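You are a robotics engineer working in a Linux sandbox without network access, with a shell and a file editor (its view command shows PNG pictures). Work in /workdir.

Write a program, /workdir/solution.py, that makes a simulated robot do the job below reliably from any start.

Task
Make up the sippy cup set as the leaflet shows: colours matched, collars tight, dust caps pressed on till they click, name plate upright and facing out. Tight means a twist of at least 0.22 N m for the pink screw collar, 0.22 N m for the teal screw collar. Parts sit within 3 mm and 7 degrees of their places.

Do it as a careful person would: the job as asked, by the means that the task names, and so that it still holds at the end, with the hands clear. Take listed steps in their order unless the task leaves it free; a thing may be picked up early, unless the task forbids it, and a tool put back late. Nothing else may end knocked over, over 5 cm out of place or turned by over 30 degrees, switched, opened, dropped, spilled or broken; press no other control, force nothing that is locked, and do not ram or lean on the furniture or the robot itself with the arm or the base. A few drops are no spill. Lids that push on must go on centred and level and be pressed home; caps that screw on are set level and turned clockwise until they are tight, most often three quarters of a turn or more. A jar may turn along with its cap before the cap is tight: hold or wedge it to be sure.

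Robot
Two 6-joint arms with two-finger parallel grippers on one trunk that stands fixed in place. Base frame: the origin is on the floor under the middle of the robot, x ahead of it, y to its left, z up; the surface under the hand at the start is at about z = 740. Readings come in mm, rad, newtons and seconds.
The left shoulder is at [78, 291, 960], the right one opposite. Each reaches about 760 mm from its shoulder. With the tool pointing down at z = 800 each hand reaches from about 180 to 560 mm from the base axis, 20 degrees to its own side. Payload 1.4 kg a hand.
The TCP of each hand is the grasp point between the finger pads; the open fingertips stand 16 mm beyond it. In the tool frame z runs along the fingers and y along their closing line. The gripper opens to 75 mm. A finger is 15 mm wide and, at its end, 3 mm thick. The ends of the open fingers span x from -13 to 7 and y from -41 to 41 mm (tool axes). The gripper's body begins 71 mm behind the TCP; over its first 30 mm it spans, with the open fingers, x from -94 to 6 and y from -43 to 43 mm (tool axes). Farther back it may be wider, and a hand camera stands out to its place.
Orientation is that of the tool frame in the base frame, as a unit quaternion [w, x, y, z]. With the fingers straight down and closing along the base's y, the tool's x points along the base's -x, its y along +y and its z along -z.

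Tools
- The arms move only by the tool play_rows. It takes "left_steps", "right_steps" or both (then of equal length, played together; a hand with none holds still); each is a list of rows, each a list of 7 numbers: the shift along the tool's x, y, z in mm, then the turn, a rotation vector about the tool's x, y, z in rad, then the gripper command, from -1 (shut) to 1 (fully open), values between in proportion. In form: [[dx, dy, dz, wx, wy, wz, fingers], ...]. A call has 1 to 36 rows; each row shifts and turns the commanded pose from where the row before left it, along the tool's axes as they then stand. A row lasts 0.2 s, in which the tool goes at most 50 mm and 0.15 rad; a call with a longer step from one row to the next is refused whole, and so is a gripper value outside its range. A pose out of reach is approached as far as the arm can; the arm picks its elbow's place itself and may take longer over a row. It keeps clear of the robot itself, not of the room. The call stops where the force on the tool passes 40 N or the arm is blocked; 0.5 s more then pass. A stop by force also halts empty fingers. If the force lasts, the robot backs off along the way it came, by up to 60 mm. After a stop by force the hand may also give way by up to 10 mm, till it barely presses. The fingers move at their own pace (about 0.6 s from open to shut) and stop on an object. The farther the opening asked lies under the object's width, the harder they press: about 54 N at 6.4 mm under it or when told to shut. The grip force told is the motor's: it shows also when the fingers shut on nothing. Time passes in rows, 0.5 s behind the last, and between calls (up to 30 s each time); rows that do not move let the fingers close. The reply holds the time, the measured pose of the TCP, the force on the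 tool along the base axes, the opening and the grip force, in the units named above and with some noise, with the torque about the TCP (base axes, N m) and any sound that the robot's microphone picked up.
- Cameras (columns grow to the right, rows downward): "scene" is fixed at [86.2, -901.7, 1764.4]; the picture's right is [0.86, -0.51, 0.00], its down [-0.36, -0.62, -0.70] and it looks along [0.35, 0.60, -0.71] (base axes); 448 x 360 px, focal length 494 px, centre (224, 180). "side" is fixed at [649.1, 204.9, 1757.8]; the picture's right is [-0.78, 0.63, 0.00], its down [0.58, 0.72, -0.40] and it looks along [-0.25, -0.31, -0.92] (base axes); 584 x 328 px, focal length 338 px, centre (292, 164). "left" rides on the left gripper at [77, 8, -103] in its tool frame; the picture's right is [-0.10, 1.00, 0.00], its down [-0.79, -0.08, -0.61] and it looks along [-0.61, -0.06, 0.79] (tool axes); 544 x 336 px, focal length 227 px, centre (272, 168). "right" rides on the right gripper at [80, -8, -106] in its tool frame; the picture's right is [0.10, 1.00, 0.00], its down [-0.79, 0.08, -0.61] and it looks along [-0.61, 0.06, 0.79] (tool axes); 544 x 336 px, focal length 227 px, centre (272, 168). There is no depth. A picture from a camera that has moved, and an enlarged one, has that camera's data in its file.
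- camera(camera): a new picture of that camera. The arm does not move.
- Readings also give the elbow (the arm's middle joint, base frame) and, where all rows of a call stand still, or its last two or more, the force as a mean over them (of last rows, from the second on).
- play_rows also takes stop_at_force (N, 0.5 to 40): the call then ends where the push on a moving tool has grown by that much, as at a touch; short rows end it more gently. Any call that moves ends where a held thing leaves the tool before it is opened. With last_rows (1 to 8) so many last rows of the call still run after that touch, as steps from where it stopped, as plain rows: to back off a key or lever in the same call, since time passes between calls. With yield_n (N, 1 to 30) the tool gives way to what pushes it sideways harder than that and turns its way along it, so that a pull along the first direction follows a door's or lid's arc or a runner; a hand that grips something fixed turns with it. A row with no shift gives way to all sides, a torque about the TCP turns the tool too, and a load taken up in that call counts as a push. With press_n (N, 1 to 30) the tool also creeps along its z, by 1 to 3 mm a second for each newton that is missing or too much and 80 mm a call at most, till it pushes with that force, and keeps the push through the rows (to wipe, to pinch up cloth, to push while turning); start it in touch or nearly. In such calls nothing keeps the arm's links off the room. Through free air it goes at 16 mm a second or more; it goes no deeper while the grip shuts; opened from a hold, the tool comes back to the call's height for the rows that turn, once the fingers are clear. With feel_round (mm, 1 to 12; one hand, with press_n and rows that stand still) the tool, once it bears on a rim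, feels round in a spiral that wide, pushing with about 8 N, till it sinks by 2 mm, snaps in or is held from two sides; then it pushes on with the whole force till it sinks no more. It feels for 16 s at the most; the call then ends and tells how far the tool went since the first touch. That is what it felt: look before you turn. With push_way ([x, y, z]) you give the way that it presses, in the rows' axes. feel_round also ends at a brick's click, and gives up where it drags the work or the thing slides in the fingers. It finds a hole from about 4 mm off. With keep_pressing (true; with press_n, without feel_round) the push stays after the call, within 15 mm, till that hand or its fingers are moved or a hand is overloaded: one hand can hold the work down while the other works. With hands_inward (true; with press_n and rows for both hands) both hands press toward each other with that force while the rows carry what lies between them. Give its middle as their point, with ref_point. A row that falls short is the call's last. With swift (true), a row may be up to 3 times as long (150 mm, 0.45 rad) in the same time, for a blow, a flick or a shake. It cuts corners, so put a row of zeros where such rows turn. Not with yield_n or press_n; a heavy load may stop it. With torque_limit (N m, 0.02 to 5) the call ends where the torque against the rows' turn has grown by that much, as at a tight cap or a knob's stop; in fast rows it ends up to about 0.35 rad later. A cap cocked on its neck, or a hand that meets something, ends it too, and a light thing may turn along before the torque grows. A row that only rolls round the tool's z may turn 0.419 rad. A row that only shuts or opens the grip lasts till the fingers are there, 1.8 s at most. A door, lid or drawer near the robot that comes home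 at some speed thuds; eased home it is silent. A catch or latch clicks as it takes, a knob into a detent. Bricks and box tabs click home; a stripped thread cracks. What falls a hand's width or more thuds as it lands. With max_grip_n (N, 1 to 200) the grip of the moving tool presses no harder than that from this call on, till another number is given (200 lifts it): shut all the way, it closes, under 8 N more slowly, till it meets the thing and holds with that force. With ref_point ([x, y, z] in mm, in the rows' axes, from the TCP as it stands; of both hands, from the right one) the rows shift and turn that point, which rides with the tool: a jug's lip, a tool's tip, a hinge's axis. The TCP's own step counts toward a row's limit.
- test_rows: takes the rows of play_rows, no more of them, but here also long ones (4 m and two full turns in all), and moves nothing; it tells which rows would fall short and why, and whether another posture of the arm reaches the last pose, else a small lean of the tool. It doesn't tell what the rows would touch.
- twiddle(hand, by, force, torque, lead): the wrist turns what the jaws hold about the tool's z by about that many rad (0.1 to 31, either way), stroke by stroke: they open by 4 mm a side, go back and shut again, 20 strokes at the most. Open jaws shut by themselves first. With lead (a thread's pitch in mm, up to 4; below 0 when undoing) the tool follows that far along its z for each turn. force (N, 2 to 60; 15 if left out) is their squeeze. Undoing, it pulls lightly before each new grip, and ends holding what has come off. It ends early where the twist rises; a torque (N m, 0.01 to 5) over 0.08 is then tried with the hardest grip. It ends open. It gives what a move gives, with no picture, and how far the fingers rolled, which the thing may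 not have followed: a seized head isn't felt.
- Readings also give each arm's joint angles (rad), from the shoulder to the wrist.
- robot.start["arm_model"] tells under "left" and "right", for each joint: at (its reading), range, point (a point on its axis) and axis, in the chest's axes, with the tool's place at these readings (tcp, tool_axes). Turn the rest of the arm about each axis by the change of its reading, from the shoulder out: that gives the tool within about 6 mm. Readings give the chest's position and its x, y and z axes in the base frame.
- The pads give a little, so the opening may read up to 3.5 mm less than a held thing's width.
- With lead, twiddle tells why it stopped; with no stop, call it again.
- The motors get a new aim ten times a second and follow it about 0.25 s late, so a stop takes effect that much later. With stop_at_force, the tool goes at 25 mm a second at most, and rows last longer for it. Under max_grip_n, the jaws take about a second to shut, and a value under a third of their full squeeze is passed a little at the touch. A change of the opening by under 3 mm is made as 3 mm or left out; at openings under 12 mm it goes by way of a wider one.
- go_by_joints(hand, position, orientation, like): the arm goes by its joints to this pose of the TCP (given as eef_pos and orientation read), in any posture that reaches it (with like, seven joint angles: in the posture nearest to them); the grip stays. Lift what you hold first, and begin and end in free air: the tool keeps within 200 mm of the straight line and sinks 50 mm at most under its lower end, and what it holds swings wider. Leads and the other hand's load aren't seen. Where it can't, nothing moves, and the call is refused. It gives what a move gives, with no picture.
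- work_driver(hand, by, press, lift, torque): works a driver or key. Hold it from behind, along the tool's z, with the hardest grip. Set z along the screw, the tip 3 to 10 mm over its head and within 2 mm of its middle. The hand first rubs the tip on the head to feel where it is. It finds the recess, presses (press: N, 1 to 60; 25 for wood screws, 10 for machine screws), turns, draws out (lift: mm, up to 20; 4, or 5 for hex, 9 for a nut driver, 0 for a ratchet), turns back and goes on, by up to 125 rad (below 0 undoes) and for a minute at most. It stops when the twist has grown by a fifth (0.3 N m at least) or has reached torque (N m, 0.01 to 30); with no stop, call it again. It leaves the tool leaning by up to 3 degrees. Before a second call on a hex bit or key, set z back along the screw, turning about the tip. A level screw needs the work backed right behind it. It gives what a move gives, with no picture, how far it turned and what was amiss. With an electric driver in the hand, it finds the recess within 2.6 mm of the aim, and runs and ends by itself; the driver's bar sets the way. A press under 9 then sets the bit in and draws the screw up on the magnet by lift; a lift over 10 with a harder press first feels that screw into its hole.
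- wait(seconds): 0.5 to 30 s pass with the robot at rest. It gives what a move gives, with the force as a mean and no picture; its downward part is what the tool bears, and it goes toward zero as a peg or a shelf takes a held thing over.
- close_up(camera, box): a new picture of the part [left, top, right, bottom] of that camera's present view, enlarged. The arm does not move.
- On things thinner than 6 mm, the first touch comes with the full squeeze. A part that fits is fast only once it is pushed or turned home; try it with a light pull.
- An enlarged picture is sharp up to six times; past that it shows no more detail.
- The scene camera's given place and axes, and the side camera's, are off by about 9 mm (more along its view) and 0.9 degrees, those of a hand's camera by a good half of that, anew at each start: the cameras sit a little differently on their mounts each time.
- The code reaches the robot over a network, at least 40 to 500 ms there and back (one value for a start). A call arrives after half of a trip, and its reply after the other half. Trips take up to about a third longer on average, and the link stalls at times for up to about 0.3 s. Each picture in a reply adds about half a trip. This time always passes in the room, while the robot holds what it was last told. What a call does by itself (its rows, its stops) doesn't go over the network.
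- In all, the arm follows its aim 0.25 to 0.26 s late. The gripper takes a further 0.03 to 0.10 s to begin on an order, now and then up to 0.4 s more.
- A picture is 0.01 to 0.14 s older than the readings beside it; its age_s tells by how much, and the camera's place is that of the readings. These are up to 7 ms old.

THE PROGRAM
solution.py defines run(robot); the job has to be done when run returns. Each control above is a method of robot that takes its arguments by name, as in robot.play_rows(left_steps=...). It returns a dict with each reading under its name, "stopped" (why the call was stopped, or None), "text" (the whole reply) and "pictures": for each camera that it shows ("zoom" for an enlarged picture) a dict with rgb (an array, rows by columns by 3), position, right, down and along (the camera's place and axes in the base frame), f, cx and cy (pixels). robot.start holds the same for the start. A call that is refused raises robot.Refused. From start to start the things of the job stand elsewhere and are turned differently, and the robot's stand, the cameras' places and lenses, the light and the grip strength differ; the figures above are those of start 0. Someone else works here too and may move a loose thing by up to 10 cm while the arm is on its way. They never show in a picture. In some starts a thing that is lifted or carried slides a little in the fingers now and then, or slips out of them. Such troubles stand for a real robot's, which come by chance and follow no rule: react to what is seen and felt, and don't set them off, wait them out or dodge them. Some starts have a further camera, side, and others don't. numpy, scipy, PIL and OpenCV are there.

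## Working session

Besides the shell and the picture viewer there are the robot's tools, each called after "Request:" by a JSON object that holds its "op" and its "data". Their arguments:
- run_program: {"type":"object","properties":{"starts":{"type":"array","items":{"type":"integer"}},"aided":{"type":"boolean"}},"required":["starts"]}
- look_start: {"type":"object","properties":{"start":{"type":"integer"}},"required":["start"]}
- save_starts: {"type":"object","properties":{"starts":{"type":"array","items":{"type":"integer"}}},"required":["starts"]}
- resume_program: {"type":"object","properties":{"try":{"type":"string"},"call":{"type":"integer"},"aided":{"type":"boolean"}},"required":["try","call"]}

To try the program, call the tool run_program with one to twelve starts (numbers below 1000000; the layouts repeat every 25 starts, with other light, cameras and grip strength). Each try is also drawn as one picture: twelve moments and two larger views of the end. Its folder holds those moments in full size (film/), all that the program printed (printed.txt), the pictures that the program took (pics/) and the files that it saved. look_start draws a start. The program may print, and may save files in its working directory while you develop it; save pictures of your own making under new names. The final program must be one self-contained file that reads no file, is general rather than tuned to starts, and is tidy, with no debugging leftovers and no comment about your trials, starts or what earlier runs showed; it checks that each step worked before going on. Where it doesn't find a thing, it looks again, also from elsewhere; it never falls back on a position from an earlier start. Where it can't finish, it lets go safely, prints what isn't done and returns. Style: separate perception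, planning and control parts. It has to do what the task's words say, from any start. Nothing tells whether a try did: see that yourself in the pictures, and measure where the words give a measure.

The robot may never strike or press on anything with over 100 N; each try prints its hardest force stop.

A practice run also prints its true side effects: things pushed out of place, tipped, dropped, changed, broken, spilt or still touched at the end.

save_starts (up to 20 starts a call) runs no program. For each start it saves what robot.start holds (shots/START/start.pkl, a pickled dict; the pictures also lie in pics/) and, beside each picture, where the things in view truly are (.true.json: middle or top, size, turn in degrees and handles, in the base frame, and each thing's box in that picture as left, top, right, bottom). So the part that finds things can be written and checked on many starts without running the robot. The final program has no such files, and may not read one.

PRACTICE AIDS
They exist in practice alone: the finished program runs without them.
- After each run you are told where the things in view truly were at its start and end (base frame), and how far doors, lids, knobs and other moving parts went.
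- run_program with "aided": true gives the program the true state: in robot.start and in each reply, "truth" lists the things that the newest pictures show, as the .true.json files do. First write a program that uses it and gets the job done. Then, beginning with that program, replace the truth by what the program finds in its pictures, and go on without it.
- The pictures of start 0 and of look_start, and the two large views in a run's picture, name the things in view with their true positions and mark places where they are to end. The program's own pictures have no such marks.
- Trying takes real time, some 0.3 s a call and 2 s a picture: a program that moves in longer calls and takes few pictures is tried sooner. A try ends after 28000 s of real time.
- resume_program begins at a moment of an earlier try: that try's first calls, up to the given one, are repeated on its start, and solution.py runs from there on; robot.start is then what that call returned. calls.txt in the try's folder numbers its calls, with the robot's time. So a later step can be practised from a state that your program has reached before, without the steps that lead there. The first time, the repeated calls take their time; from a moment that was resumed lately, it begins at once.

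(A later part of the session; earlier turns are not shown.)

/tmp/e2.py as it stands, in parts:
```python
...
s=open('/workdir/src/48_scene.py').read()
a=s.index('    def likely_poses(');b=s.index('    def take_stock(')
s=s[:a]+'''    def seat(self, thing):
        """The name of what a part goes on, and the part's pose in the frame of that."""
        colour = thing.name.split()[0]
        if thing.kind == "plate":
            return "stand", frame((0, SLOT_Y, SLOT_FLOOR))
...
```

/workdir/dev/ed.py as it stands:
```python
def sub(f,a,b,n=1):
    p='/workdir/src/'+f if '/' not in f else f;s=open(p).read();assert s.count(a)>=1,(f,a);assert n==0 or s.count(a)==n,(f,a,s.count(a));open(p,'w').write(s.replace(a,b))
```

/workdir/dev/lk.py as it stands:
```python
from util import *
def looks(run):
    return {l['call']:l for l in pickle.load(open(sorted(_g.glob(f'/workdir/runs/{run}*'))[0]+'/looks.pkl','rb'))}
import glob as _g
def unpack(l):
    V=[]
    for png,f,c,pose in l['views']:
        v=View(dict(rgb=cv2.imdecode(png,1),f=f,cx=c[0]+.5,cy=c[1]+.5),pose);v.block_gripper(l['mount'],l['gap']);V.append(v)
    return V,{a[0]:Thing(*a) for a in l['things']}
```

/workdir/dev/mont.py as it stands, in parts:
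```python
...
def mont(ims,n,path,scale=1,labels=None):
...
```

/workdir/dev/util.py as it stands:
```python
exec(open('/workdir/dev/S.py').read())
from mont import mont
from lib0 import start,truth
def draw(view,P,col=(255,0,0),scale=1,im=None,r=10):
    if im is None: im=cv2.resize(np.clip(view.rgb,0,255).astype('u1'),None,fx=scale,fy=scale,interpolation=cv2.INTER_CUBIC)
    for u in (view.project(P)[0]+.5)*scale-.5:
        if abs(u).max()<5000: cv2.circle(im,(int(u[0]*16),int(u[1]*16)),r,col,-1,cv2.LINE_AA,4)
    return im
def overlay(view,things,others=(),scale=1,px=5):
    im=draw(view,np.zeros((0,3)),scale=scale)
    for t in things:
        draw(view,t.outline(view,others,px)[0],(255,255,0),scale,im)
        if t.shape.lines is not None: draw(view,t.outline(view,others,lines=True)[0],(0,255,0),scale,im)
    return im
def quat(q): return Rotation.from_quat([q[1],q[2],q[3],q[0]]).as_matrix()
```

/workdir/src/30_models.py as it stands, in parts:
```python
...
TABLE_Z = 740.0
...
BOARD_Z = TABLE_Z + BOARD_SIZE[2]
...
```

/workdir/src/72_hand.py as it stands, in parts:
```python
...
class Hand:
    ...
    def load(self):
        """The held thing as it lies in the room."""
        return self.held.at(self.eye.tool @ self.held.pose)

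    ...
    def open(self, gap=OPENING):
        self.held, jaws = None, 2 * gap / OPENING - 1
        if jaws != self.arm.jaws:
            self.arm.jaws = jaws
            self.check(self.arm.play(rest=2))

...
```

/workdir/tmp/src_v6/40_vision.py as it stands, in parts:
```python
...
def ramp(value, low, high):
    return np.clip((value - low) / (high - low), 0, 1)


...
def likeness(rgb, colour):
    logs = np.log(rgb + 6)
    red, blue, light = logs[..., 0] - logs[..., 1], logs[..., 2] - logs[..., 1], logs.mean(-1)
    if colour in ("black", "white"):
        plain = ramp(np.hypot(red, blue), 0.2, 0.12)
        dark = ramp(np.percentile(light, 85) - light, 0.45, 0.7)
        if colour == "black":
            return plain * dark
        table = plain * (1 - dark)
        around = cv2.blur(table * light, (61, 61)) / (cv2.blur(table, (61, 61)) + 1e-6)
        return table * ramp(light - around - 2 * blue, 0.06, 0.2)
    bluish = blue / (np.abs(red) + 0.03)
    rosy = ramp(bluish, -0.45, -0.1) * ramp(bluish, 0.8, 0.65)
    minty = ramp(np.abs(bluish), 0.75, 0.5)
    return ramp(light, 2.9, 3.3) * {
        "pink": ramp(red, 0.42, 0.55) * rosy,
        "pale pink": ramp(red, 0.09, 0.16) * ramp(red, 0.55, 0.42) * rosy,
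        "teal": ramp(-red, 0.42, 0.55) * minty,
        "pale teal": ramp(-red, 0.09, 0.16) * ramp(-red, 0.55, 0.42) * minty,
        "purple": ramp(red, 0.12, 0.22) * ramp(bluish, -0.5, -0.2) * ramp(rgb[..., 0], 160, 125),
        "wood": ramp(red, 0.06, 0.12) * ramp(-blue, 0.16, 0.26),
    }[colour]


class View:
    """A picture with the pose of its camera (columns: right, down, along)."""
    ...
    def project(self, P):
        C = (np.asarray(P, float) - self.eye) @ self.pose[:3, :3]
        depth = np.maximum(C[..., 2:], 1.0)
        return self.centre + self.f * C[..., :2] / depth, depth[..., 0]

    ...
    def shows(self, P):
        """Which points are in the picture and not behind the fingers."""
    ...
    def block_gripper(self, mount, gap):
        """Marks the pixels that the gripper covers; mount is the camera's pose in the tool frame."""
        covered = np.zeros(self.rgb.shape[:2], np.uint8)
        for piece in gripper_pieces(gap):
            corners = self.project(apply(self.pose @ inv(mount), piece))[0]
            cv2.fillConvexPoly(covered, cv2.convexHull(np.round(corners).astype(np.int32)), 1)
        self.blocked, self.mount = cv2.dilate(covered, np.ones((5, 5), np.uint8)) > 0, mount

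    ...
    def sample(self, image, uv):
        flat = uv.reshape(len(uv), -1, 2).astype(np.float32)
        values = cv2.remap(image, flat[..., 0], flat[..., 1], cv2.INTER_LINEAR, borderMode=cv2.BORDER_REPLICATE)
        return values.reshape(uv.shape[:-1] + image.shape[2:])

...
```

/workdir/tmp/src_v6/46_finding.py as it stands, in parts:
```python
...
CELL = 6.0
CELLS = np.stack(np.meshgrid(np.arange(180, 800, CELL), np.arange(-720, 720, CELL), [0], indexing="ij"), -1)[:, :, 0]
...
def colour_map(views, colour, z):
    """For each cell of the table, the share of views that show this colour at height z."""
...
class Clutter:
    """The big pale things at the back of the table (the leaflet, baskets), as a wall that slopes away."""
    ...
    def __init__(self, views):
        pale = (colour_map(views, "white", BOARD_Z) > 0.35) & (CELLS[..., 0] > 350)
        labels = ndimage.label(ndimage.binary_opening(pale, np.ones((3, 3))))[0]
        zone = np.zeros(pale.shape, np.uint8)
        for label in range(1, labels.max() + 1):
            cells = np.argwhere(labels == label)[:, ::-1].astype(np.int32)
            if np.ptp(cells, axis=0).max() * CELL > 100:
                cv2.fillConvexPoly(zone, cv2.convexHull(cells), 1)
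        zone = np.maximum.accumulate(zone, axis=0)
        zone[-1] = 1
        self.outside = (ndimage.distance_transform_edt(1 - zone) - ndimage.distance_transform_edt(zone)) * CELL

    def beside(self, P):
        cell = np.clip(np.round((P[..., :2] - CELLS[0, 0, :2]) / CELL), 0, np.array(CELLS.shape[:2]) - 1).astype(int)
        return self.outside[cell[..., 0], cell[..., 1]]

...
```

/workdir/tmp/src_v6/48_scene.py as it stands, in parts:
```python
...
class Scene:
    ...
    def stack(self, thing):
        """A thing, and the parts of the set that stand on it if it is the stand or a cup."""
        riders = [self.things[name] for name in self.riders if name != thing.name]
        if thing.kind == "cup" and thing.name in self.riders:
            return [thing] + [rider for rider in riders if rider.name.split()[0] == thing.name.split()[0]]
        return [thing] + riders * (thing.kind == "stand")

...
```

View /workdir/runs/026_start148/film.png

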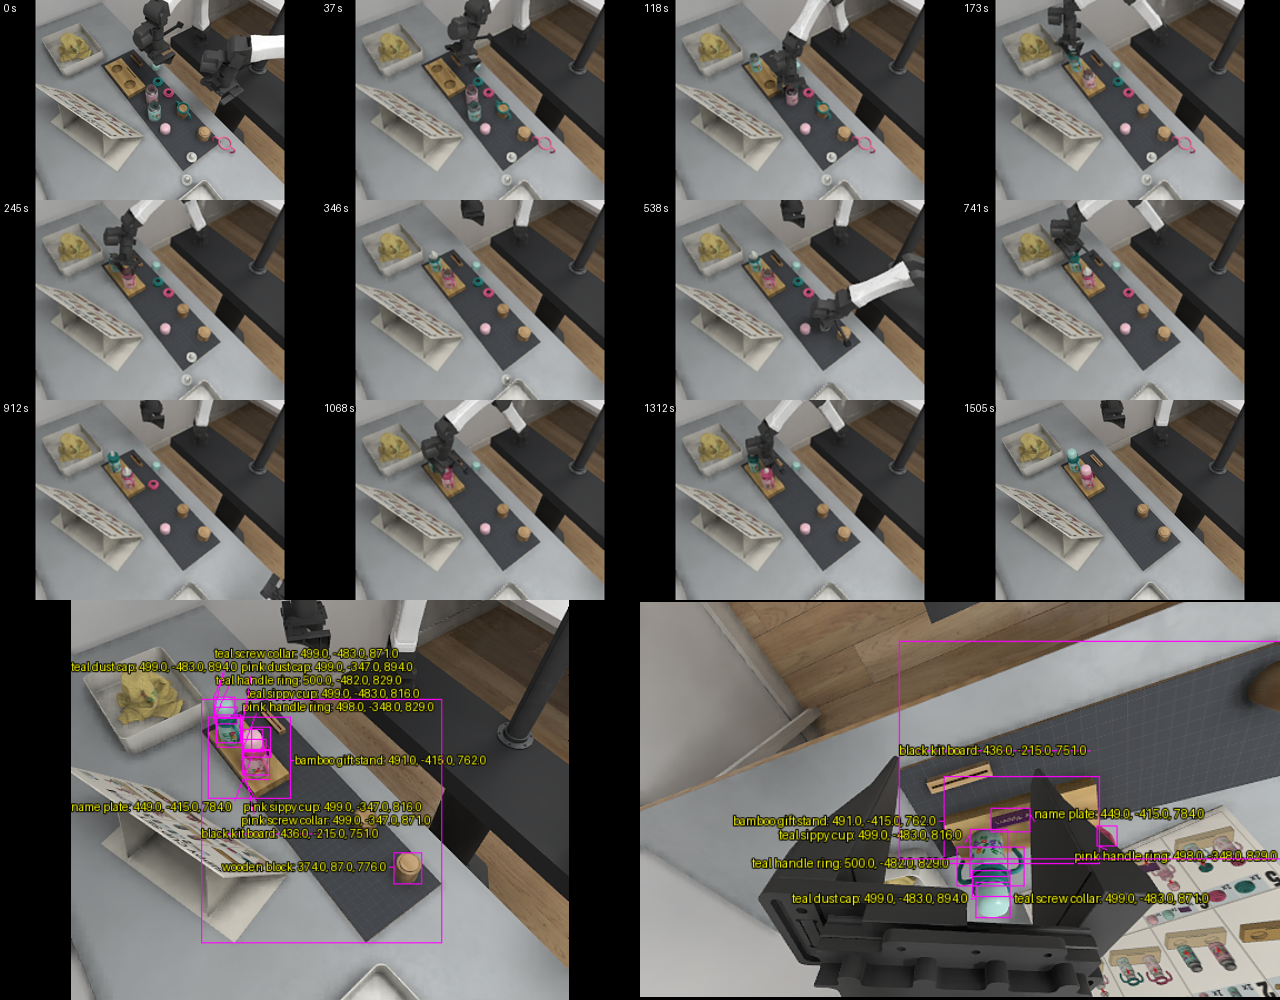

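```bash
cd /workdir; cat > dev/t_clut.py <<'EOF'
from lk import *
run=sys.argv[1];d=sorted(_g.glob(f'/workdir/runs/{run}*'))[0]
f=sorted(_g.glob(d+'/survey_*.pkl'),key=lambda s:int(s.split('_')[-1][:-4]))[0]
VV,things,riders,outside=pickle.load(open(f,'rb'));V=[]
for png,f,c,pose,mount in VV:
    v=View(dict(rgb=cv2.imdecode(png,1),f=f,cx=c[0]+.5,cy=c[1]+.5),pose);v.block_gripper(mount,75);V.append(v)
edge=CELLS[(outside>0)&(outside<=CELL*1.1)]+[0,0,BOARD_Z]
ims=[draw(v,edge[v.shows(edge)],(255,0,0),1,None,20) for v in V[:6]]
if len(sys.argv)>2:
    l=looks(run)[int(sys.argv[2])];v=unpack(l)[0][1];ims=[draw(v,edge[v.shows(edge)],(255,0,0),1,None,20)]+ims[:5]
mont(ims,3,'/workdir/tmp/a.png',1,list(range(len(ims))))
EOF
dev/py t_clut.py 026_start148 279; cat src/32_gripper.py | head -62
```

```text
# ======================================================================
# The gripper, in the tool frame. A finger's y counts from its inner face.
# ======================================================================

OPENING = 75.0
FINGER_FRONT = 8.0
PAD_MIDDLE, CAMERA_AT = np.array([0.0, 0.0, 9.0]), np.array([78.0, 0.0, -104.0])
FINGER_BACK_EDGE = np.array([(6.7, 1.5, 14.8), (7.15, 6.4, -13.9), (7.6, 23.0, -54.8)])
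FINGER_FAR_EDGE = np.array([(-6.4, -0.15, 14.5), (-23.85, 0.15, -5.8), (-55.9, 2.6, -41.5)])
# Cross sections from the tip back: z, x of the far edge, and the thickness at the near and at the far edge.
FINGER_SECTIONS = np.array([(16, -7, 3, 3), (-6, -24, 6, 4), (-14, -32, 7, 4), (-41, -57, 18, 7),
                            (-52, -94, 24, 10), (-71, -94, 27, 10)], float)


def both_fingers(points, gap):
    side = np.asarray(points, float) + [0, gap / 2, 0]
    return np.stack([side, side * [1, -1, 1]])


def finger_section(z, far, near_thickness, far_thickness):
    return np.array([(7, 0, z), (7, near_thickness, z), (far, far_thickness, z), (far, 0, z)])


class Fingers:
    """The outline that the open fingers show to their camera."""

    lines, middle, radius = None, np.zeros(3), 40.0

    def distance(self, P):
        return np.linalg.norm(P, axis=-1) - self.radius

    def edges(self, eye, spacing):
        tip = both_fingers([(6.1, 0.3, 13.9), (6.1, 2.1, 13.9)], OPENING)
        chains = [*both_fingers(FINGER_BACK_EDGE, OPENING), *both_fingers(FINGER_FAR_EDGE, OPENING), *tip]
        return joined([stroke(a, b, spacing / 2, 0.3) for chain in chains for a, b in zip(chain, chain[1:])])


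SHAPES["fingers"] = Fingers()


def gripper_pieces(gap):
    """Corners of convex pieces that together cover the gripper."""
    sections = [finger_section(*s) for s in FINGER_SECTIONS]
    pieces = [piece for a, b in zip(sections, sections[1:]) for piece in both_fingers(np.vstack([a, b]), gap)]
    return pieces + [np.array(list(itertools.product((-94, 7), (-50, 50), (-58, -75))), float)]


BODY, CAMERA = Box((-94, -43, -165), (6, 43, -68)), Box((62, -24, -124), (98, 24, -90))
# The robot's own front in the base frame: the shelf that the arms stand on, and their feet.
TRUNK = Shape(Box((0, -432, 700), (163, 432, 853)), Box((0, -360, 853), (120, 360, 990)))


@functools.cache
def gripper_skin(gap):
    """Points on the fingers, the body, the wrist and the camera, for collision checks."""
    finger = []
    for z in (16, 12, 8, 3, -3, -10, -18, -27, -36, -45, -55, -68):
        corners = finger_section(*[np.interp(-z, -FINGER_SECTIONS[:, 0], column) for column in FINGER_SECTIONS.T])
        for a, b in ((corners[0], corners[3]), (corners[1], corners[2])):
            finger += list(np.linspace(a, b, int(length(b - a) / (6 if z > 0 else 14)) + 2))
    rod = stroke((10, 0, -115), (62, 0, -115), 14)[0]
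    return np.vstack([*both_fingers(finger, gap), BODY.skin(22), CAMERA.skin(18), rod])Traceback (most recent call last):
  File "/workdir/dev/t_clut.py", line 2, in <module>
    run=sys.argv[1];d=sorted(_g.glob(f'/workdir/runs/{run}*'))[0]
                             ^^
NameError: name '_g' is not defined
```

```bash
cd /workdir; sed -i 's/^from lk import \*/from lk import *\nimport glob as _g/' dev/t_clut.py; dev/py t_clut.py 026_start148 279 && echo ok
```

```text
ok
```

View /workdir/tmp/a.png

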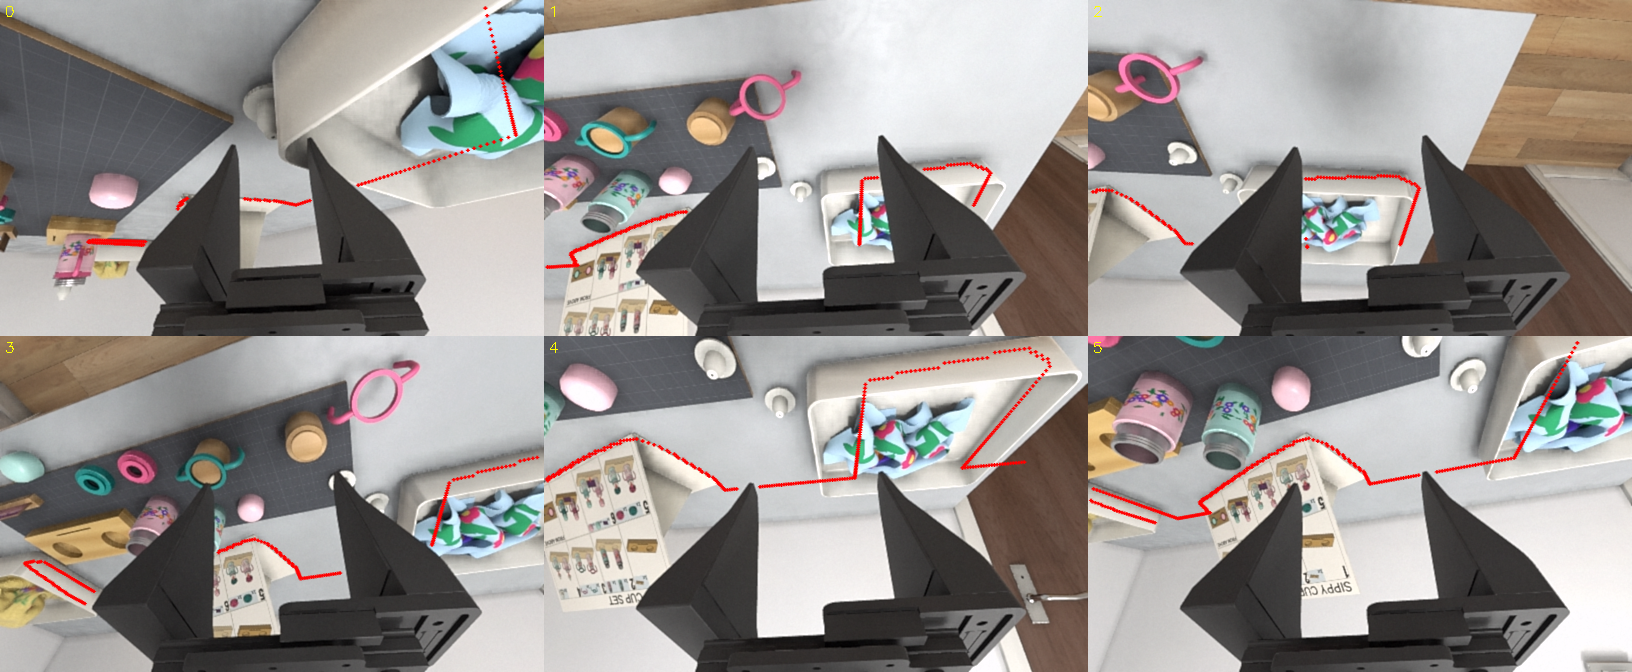

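```bash
cd /workdir; cat > dev/sv.py <<'EOF'
from lk import *
import glob as G
def surveys(runs=('025','026')):
    for run in runs:
        for d in sorted(G.glob(f'/workdir/runs/{run}*')):
            F=sorted(G.glob(d+'/survey_*.pkl'),key=lambda s:int(s.split('_')[-1][:-4]))
            if not F: continue
            VV,things,riders,outside=pickle.load(open(F[0],'rb'));V=[]
            for png,f,c,pose,mount in VV:
                v=View(dict(rgb=cv2.imdecode(png,1),f=f,cx=c[0]+.5,cy=c[1]+.5),pose);v.block_gripper(mount,75);V.append(v)
            yield d.split('start')[-1],V,outside
def ortho(V,z,cell=3.):
    P=np.stack(np.meshgrid(np.arange(350,800,cell),np.arange(-720,720,cell),[z],indexing='ij'),-1)[:,:,0]
    acc=np.zeros(P.shape);w=np.full(P.shape[:2],1e-6)
    for v in V:
        uv,d=v.project(P);k=v.shows(P)*(d<600)*(300/np.linalg.norm(P-v.eye,axis=-1))**8
        acc+=k[...,None]*v.sample(v.rgb,uv);w+=k
    return acc/w[...,None],P
def outlined(im,P,outside,col=(255,0,0)):
    c=Clutter([]);c.outside=outside;b=c.beside(P)<0;im=im.copy();im[b^ndimage.binary_erosion(b)]=col;return im
if __name__=='__main__':
    ims=[];L=[]
    for n,V,out in surveys():
        im,P=ortho(V,BOARD_Z);ims.append(np.clip(outlined(im,P,out),0,255).astype('u1'));L.append(n)
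    mont(ims,3,'/workdir/tmp/a.png',1.1,L)
EOF
dev/py sv.py && echo ok
```

```text
ok
```

View /workdir/tmp/a.png

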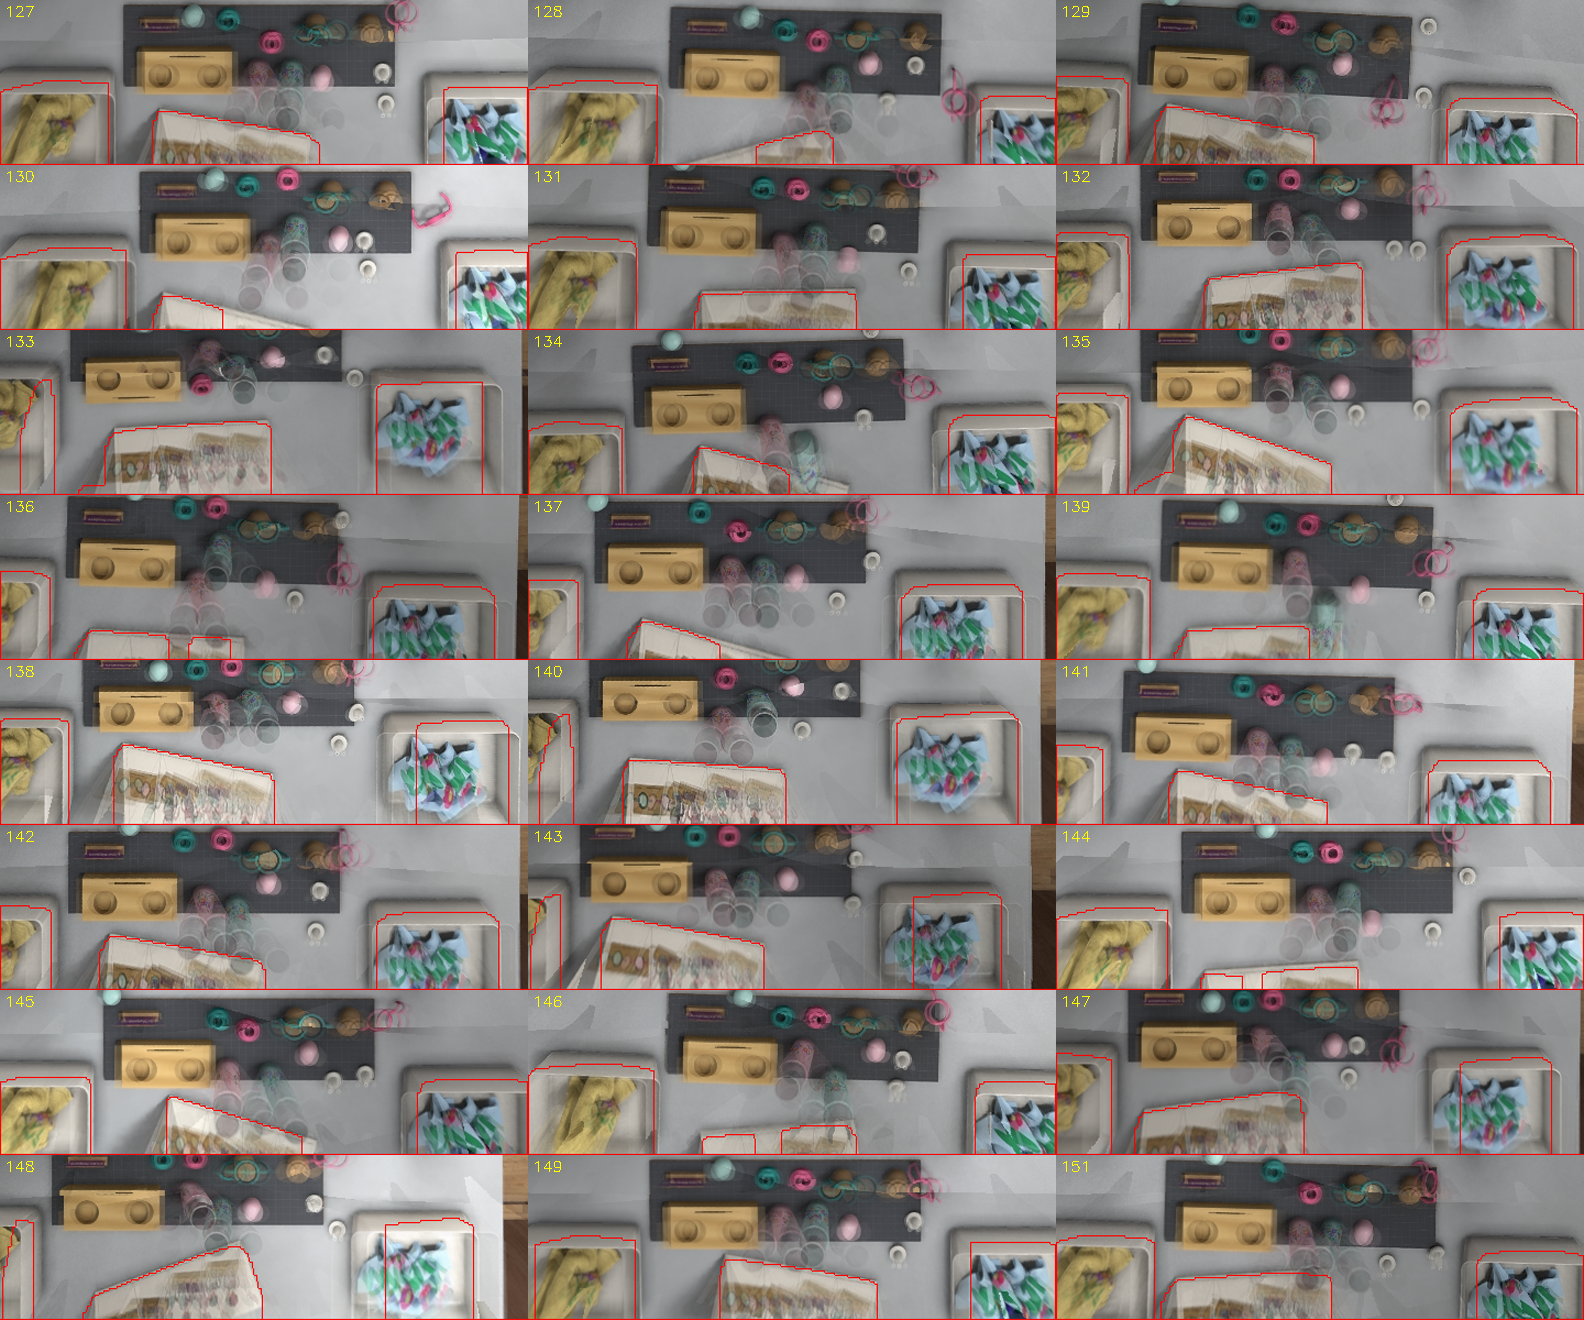

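```bash
cd /workdir; cat > dev/sv2.py <<'EOF'
from sv import *
ims=[];L=[]
for n,V,out in surveys():
    if n not in '127 128 133 134 136 138 140 143 146 147 148 151': continue
    P=CELLS+[0,0,BOARD_Z];acc=np.zeros(P.shape[:2]);w=np.full(P.shape[:2],.3)
    for v in V:
        lg=np.log(cv2.GaussianBlur(v.rgb,(0,0),1.5)+6);warm=lg[...,0]-lg[...,2]
        uv,d=v.project(P);k=v.shows(P)*(d<520);acc+=k*np.clip(v.sample(warm,uv),-.2,.2);w+=k
    a=np.clip(128+(acc/w)*1000,0,255);b=colour_map(V,'white',BOARD_Z)*255
    for x in (a,b):
        im=outlined(np.dstack([x]*3),P,out)[30:];ims.append(cv2.resize(im.astype('u1'),None,fx=1.7,fy=1.7,interpolation=0));L.append(n)
mont(ims,4,'/workdir/tmp/a.png',1,L)
EOF
dev/py sv2.py && echo ok
```

```text
ok
```

View /workdir/tmp/a.png

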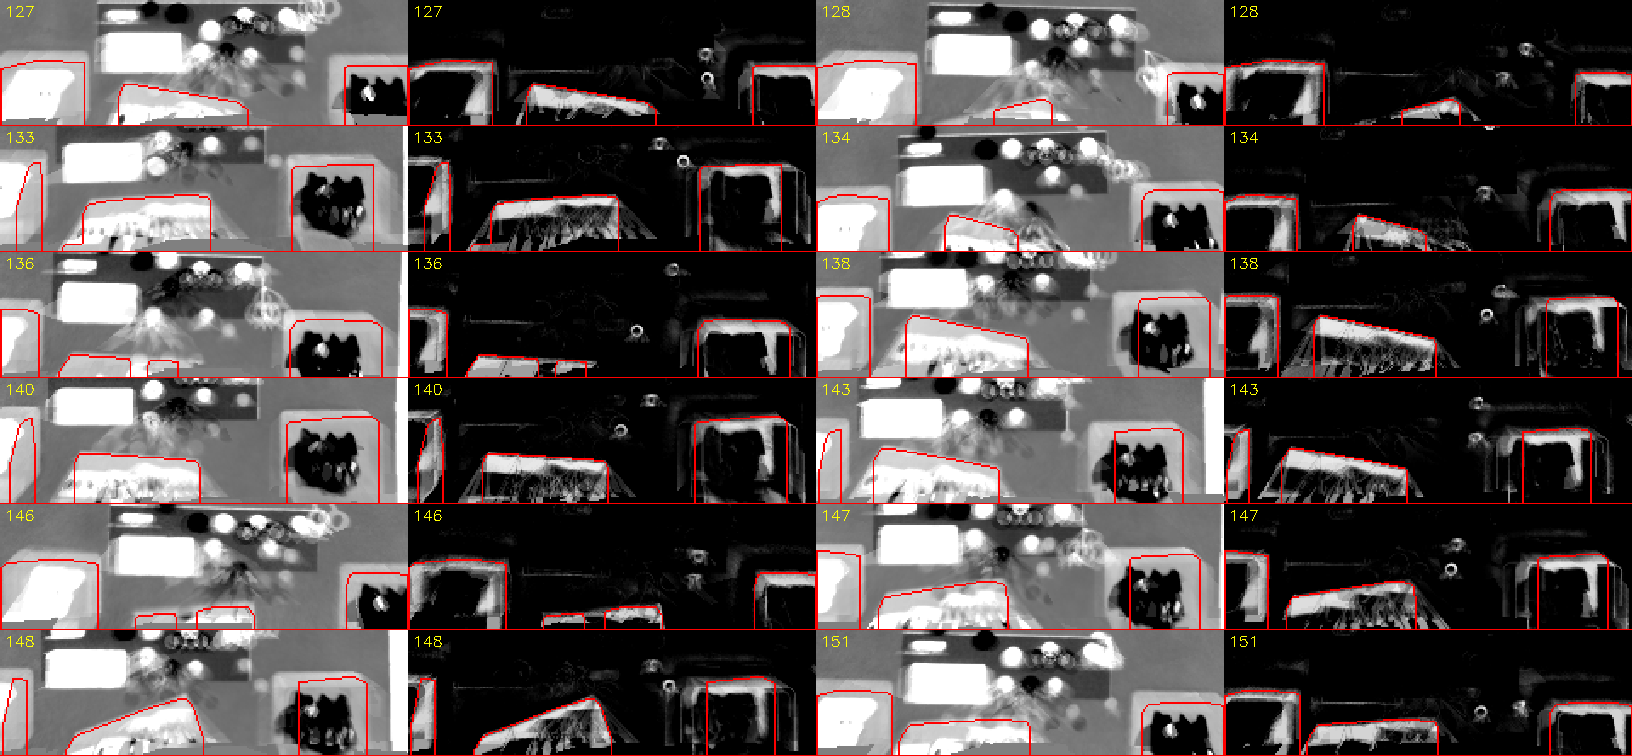

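```bash
cd /workdir; cat > /tmp/e.py <<'EOF'
from ed import sub
sub('40_vision.py','''    bluish = blue''','''    if colour == "cream":
        return ramp(red - blue, 0.02, 0.045) * ramp(red - blue, 0.19, 0.14) * ramp(np.abs(red - 0.02), 0.07, 0.05)
    bluish = blue''')
sub('46_finding.py','''(colour_map(views, "white", BOARD_Z) > 0.35)''','''(colour_map(views, "cream", BOARD_Z) > 0.4)''')
EOF
dev/py /tmp/e.py; cat > dev/sv3.py <<'EOF'
from sv import *
ims=[];L=[]
for n,V,out in surveys():
    im,P=ortho(V,BOARD_Z);im=outlined(outlined(im,P,out),P,Clutter(V).outside,(255,255,0));ims.append(np.clip(im,0,255).astype('u1'));L.append(n)
mont(ims,3,'/workdir/tmp/a.png',1.1,L)
EOF
dev/py sv3.py && echo ok
```

```text
ok
```

View /workdir/tmp/a.png

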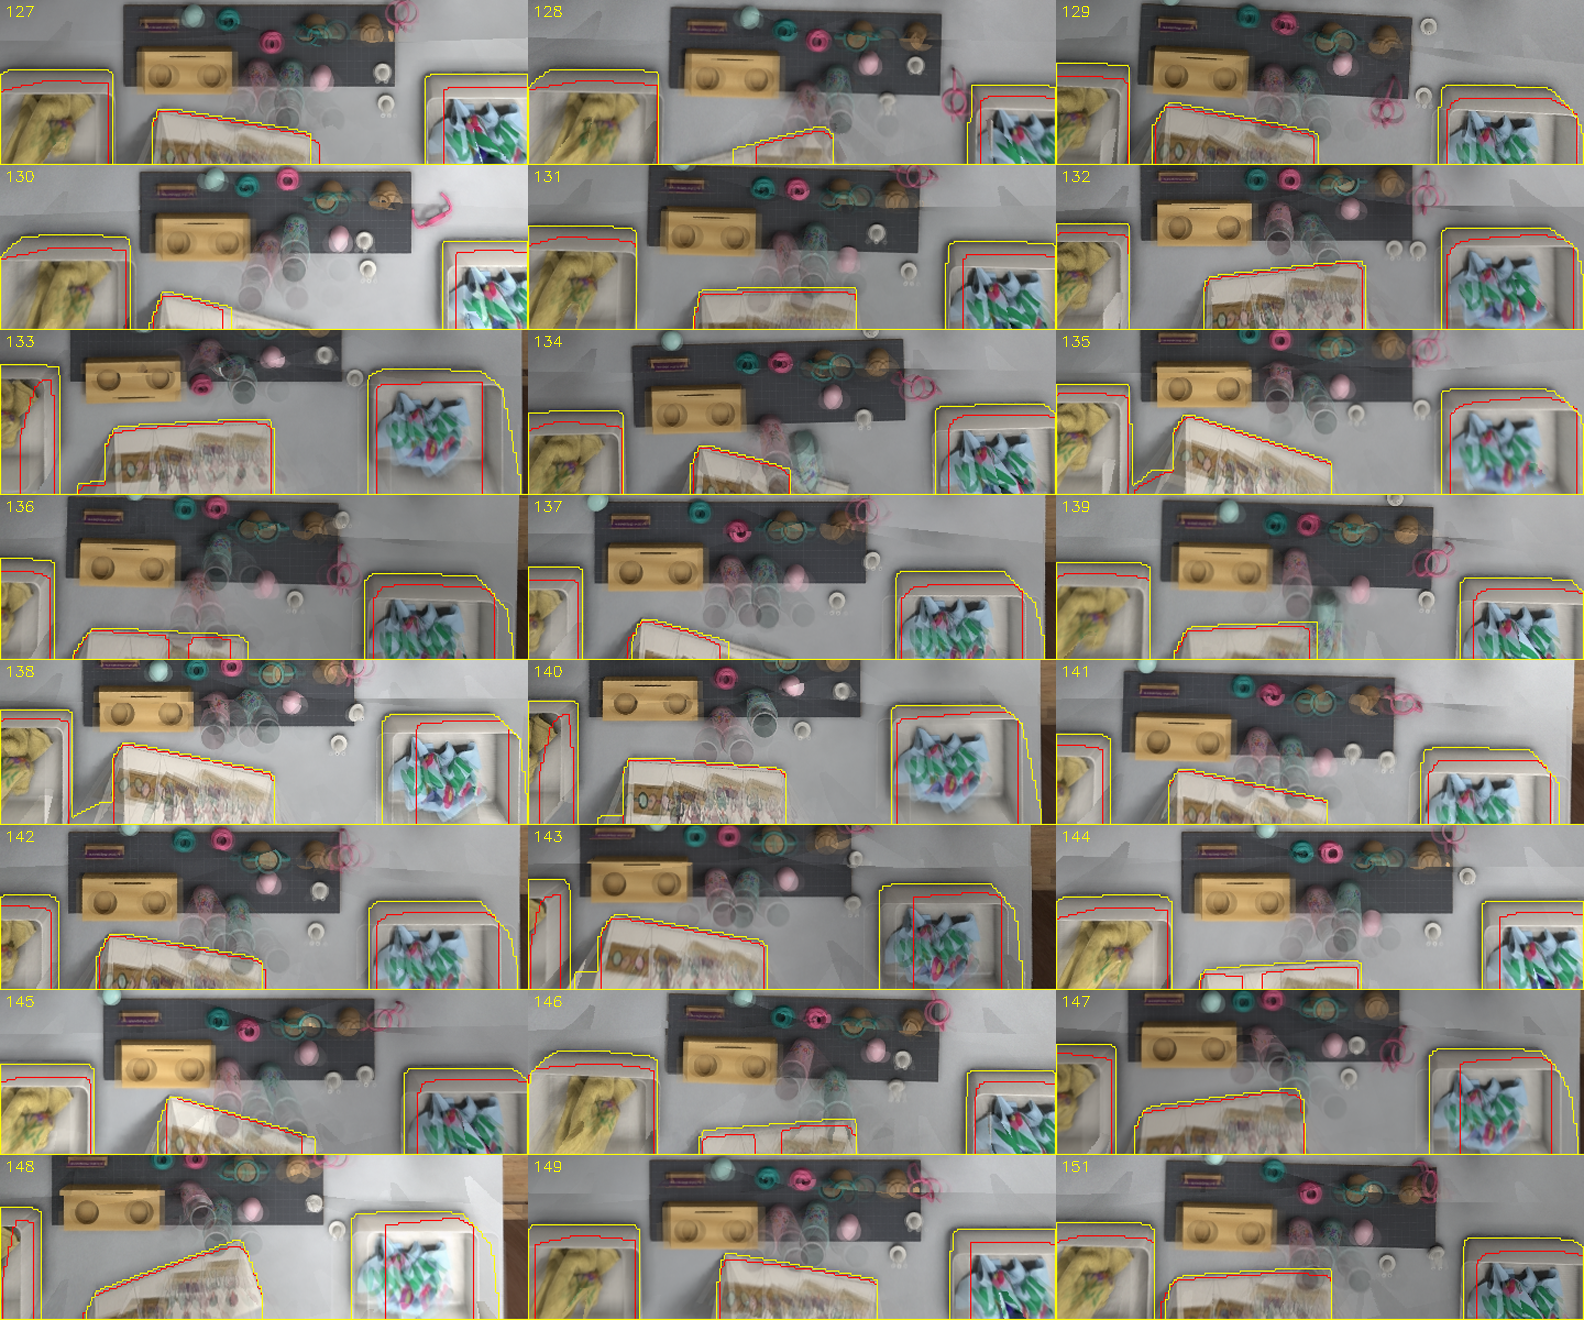

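```bash
cd /workdir; cat > dev/sv4.py <<'EOF'
from sv import *
for n,V,out in surveys(('026_start148',)):
    c=Clutter(V);l=looks('026_start148')[279];v0=unpack(l)[0][1];ims=[]
    o=cv2.resize(c.outside,None,fx=3,fy=3);C=cv2.resize(CELLS,None,fx=3,fy=3)
    for v in (v0,V[4],V[5],V[3]):
        im=draw(v,np.zeros((0,3)),scale=1.5)
        for h,ov,col in((0,3,(255,0,0)),(60,12,(0,200,0)),(80,12,(0,0,255)),(100,12,(255,0,255))):
            e=C[(abs(o-ov)<1)&(C[...,1]>150)]+[0,0,TABLE_Z+h];draw(v,e[v.shows(e)],col,1.5,im,14)
        ims.append(im)
mont(ims,2,'/workdir/tmp/a.png',1,list('abcd'))
EOF
dev/py sv4.py && echo ok
```

```text
ok
```

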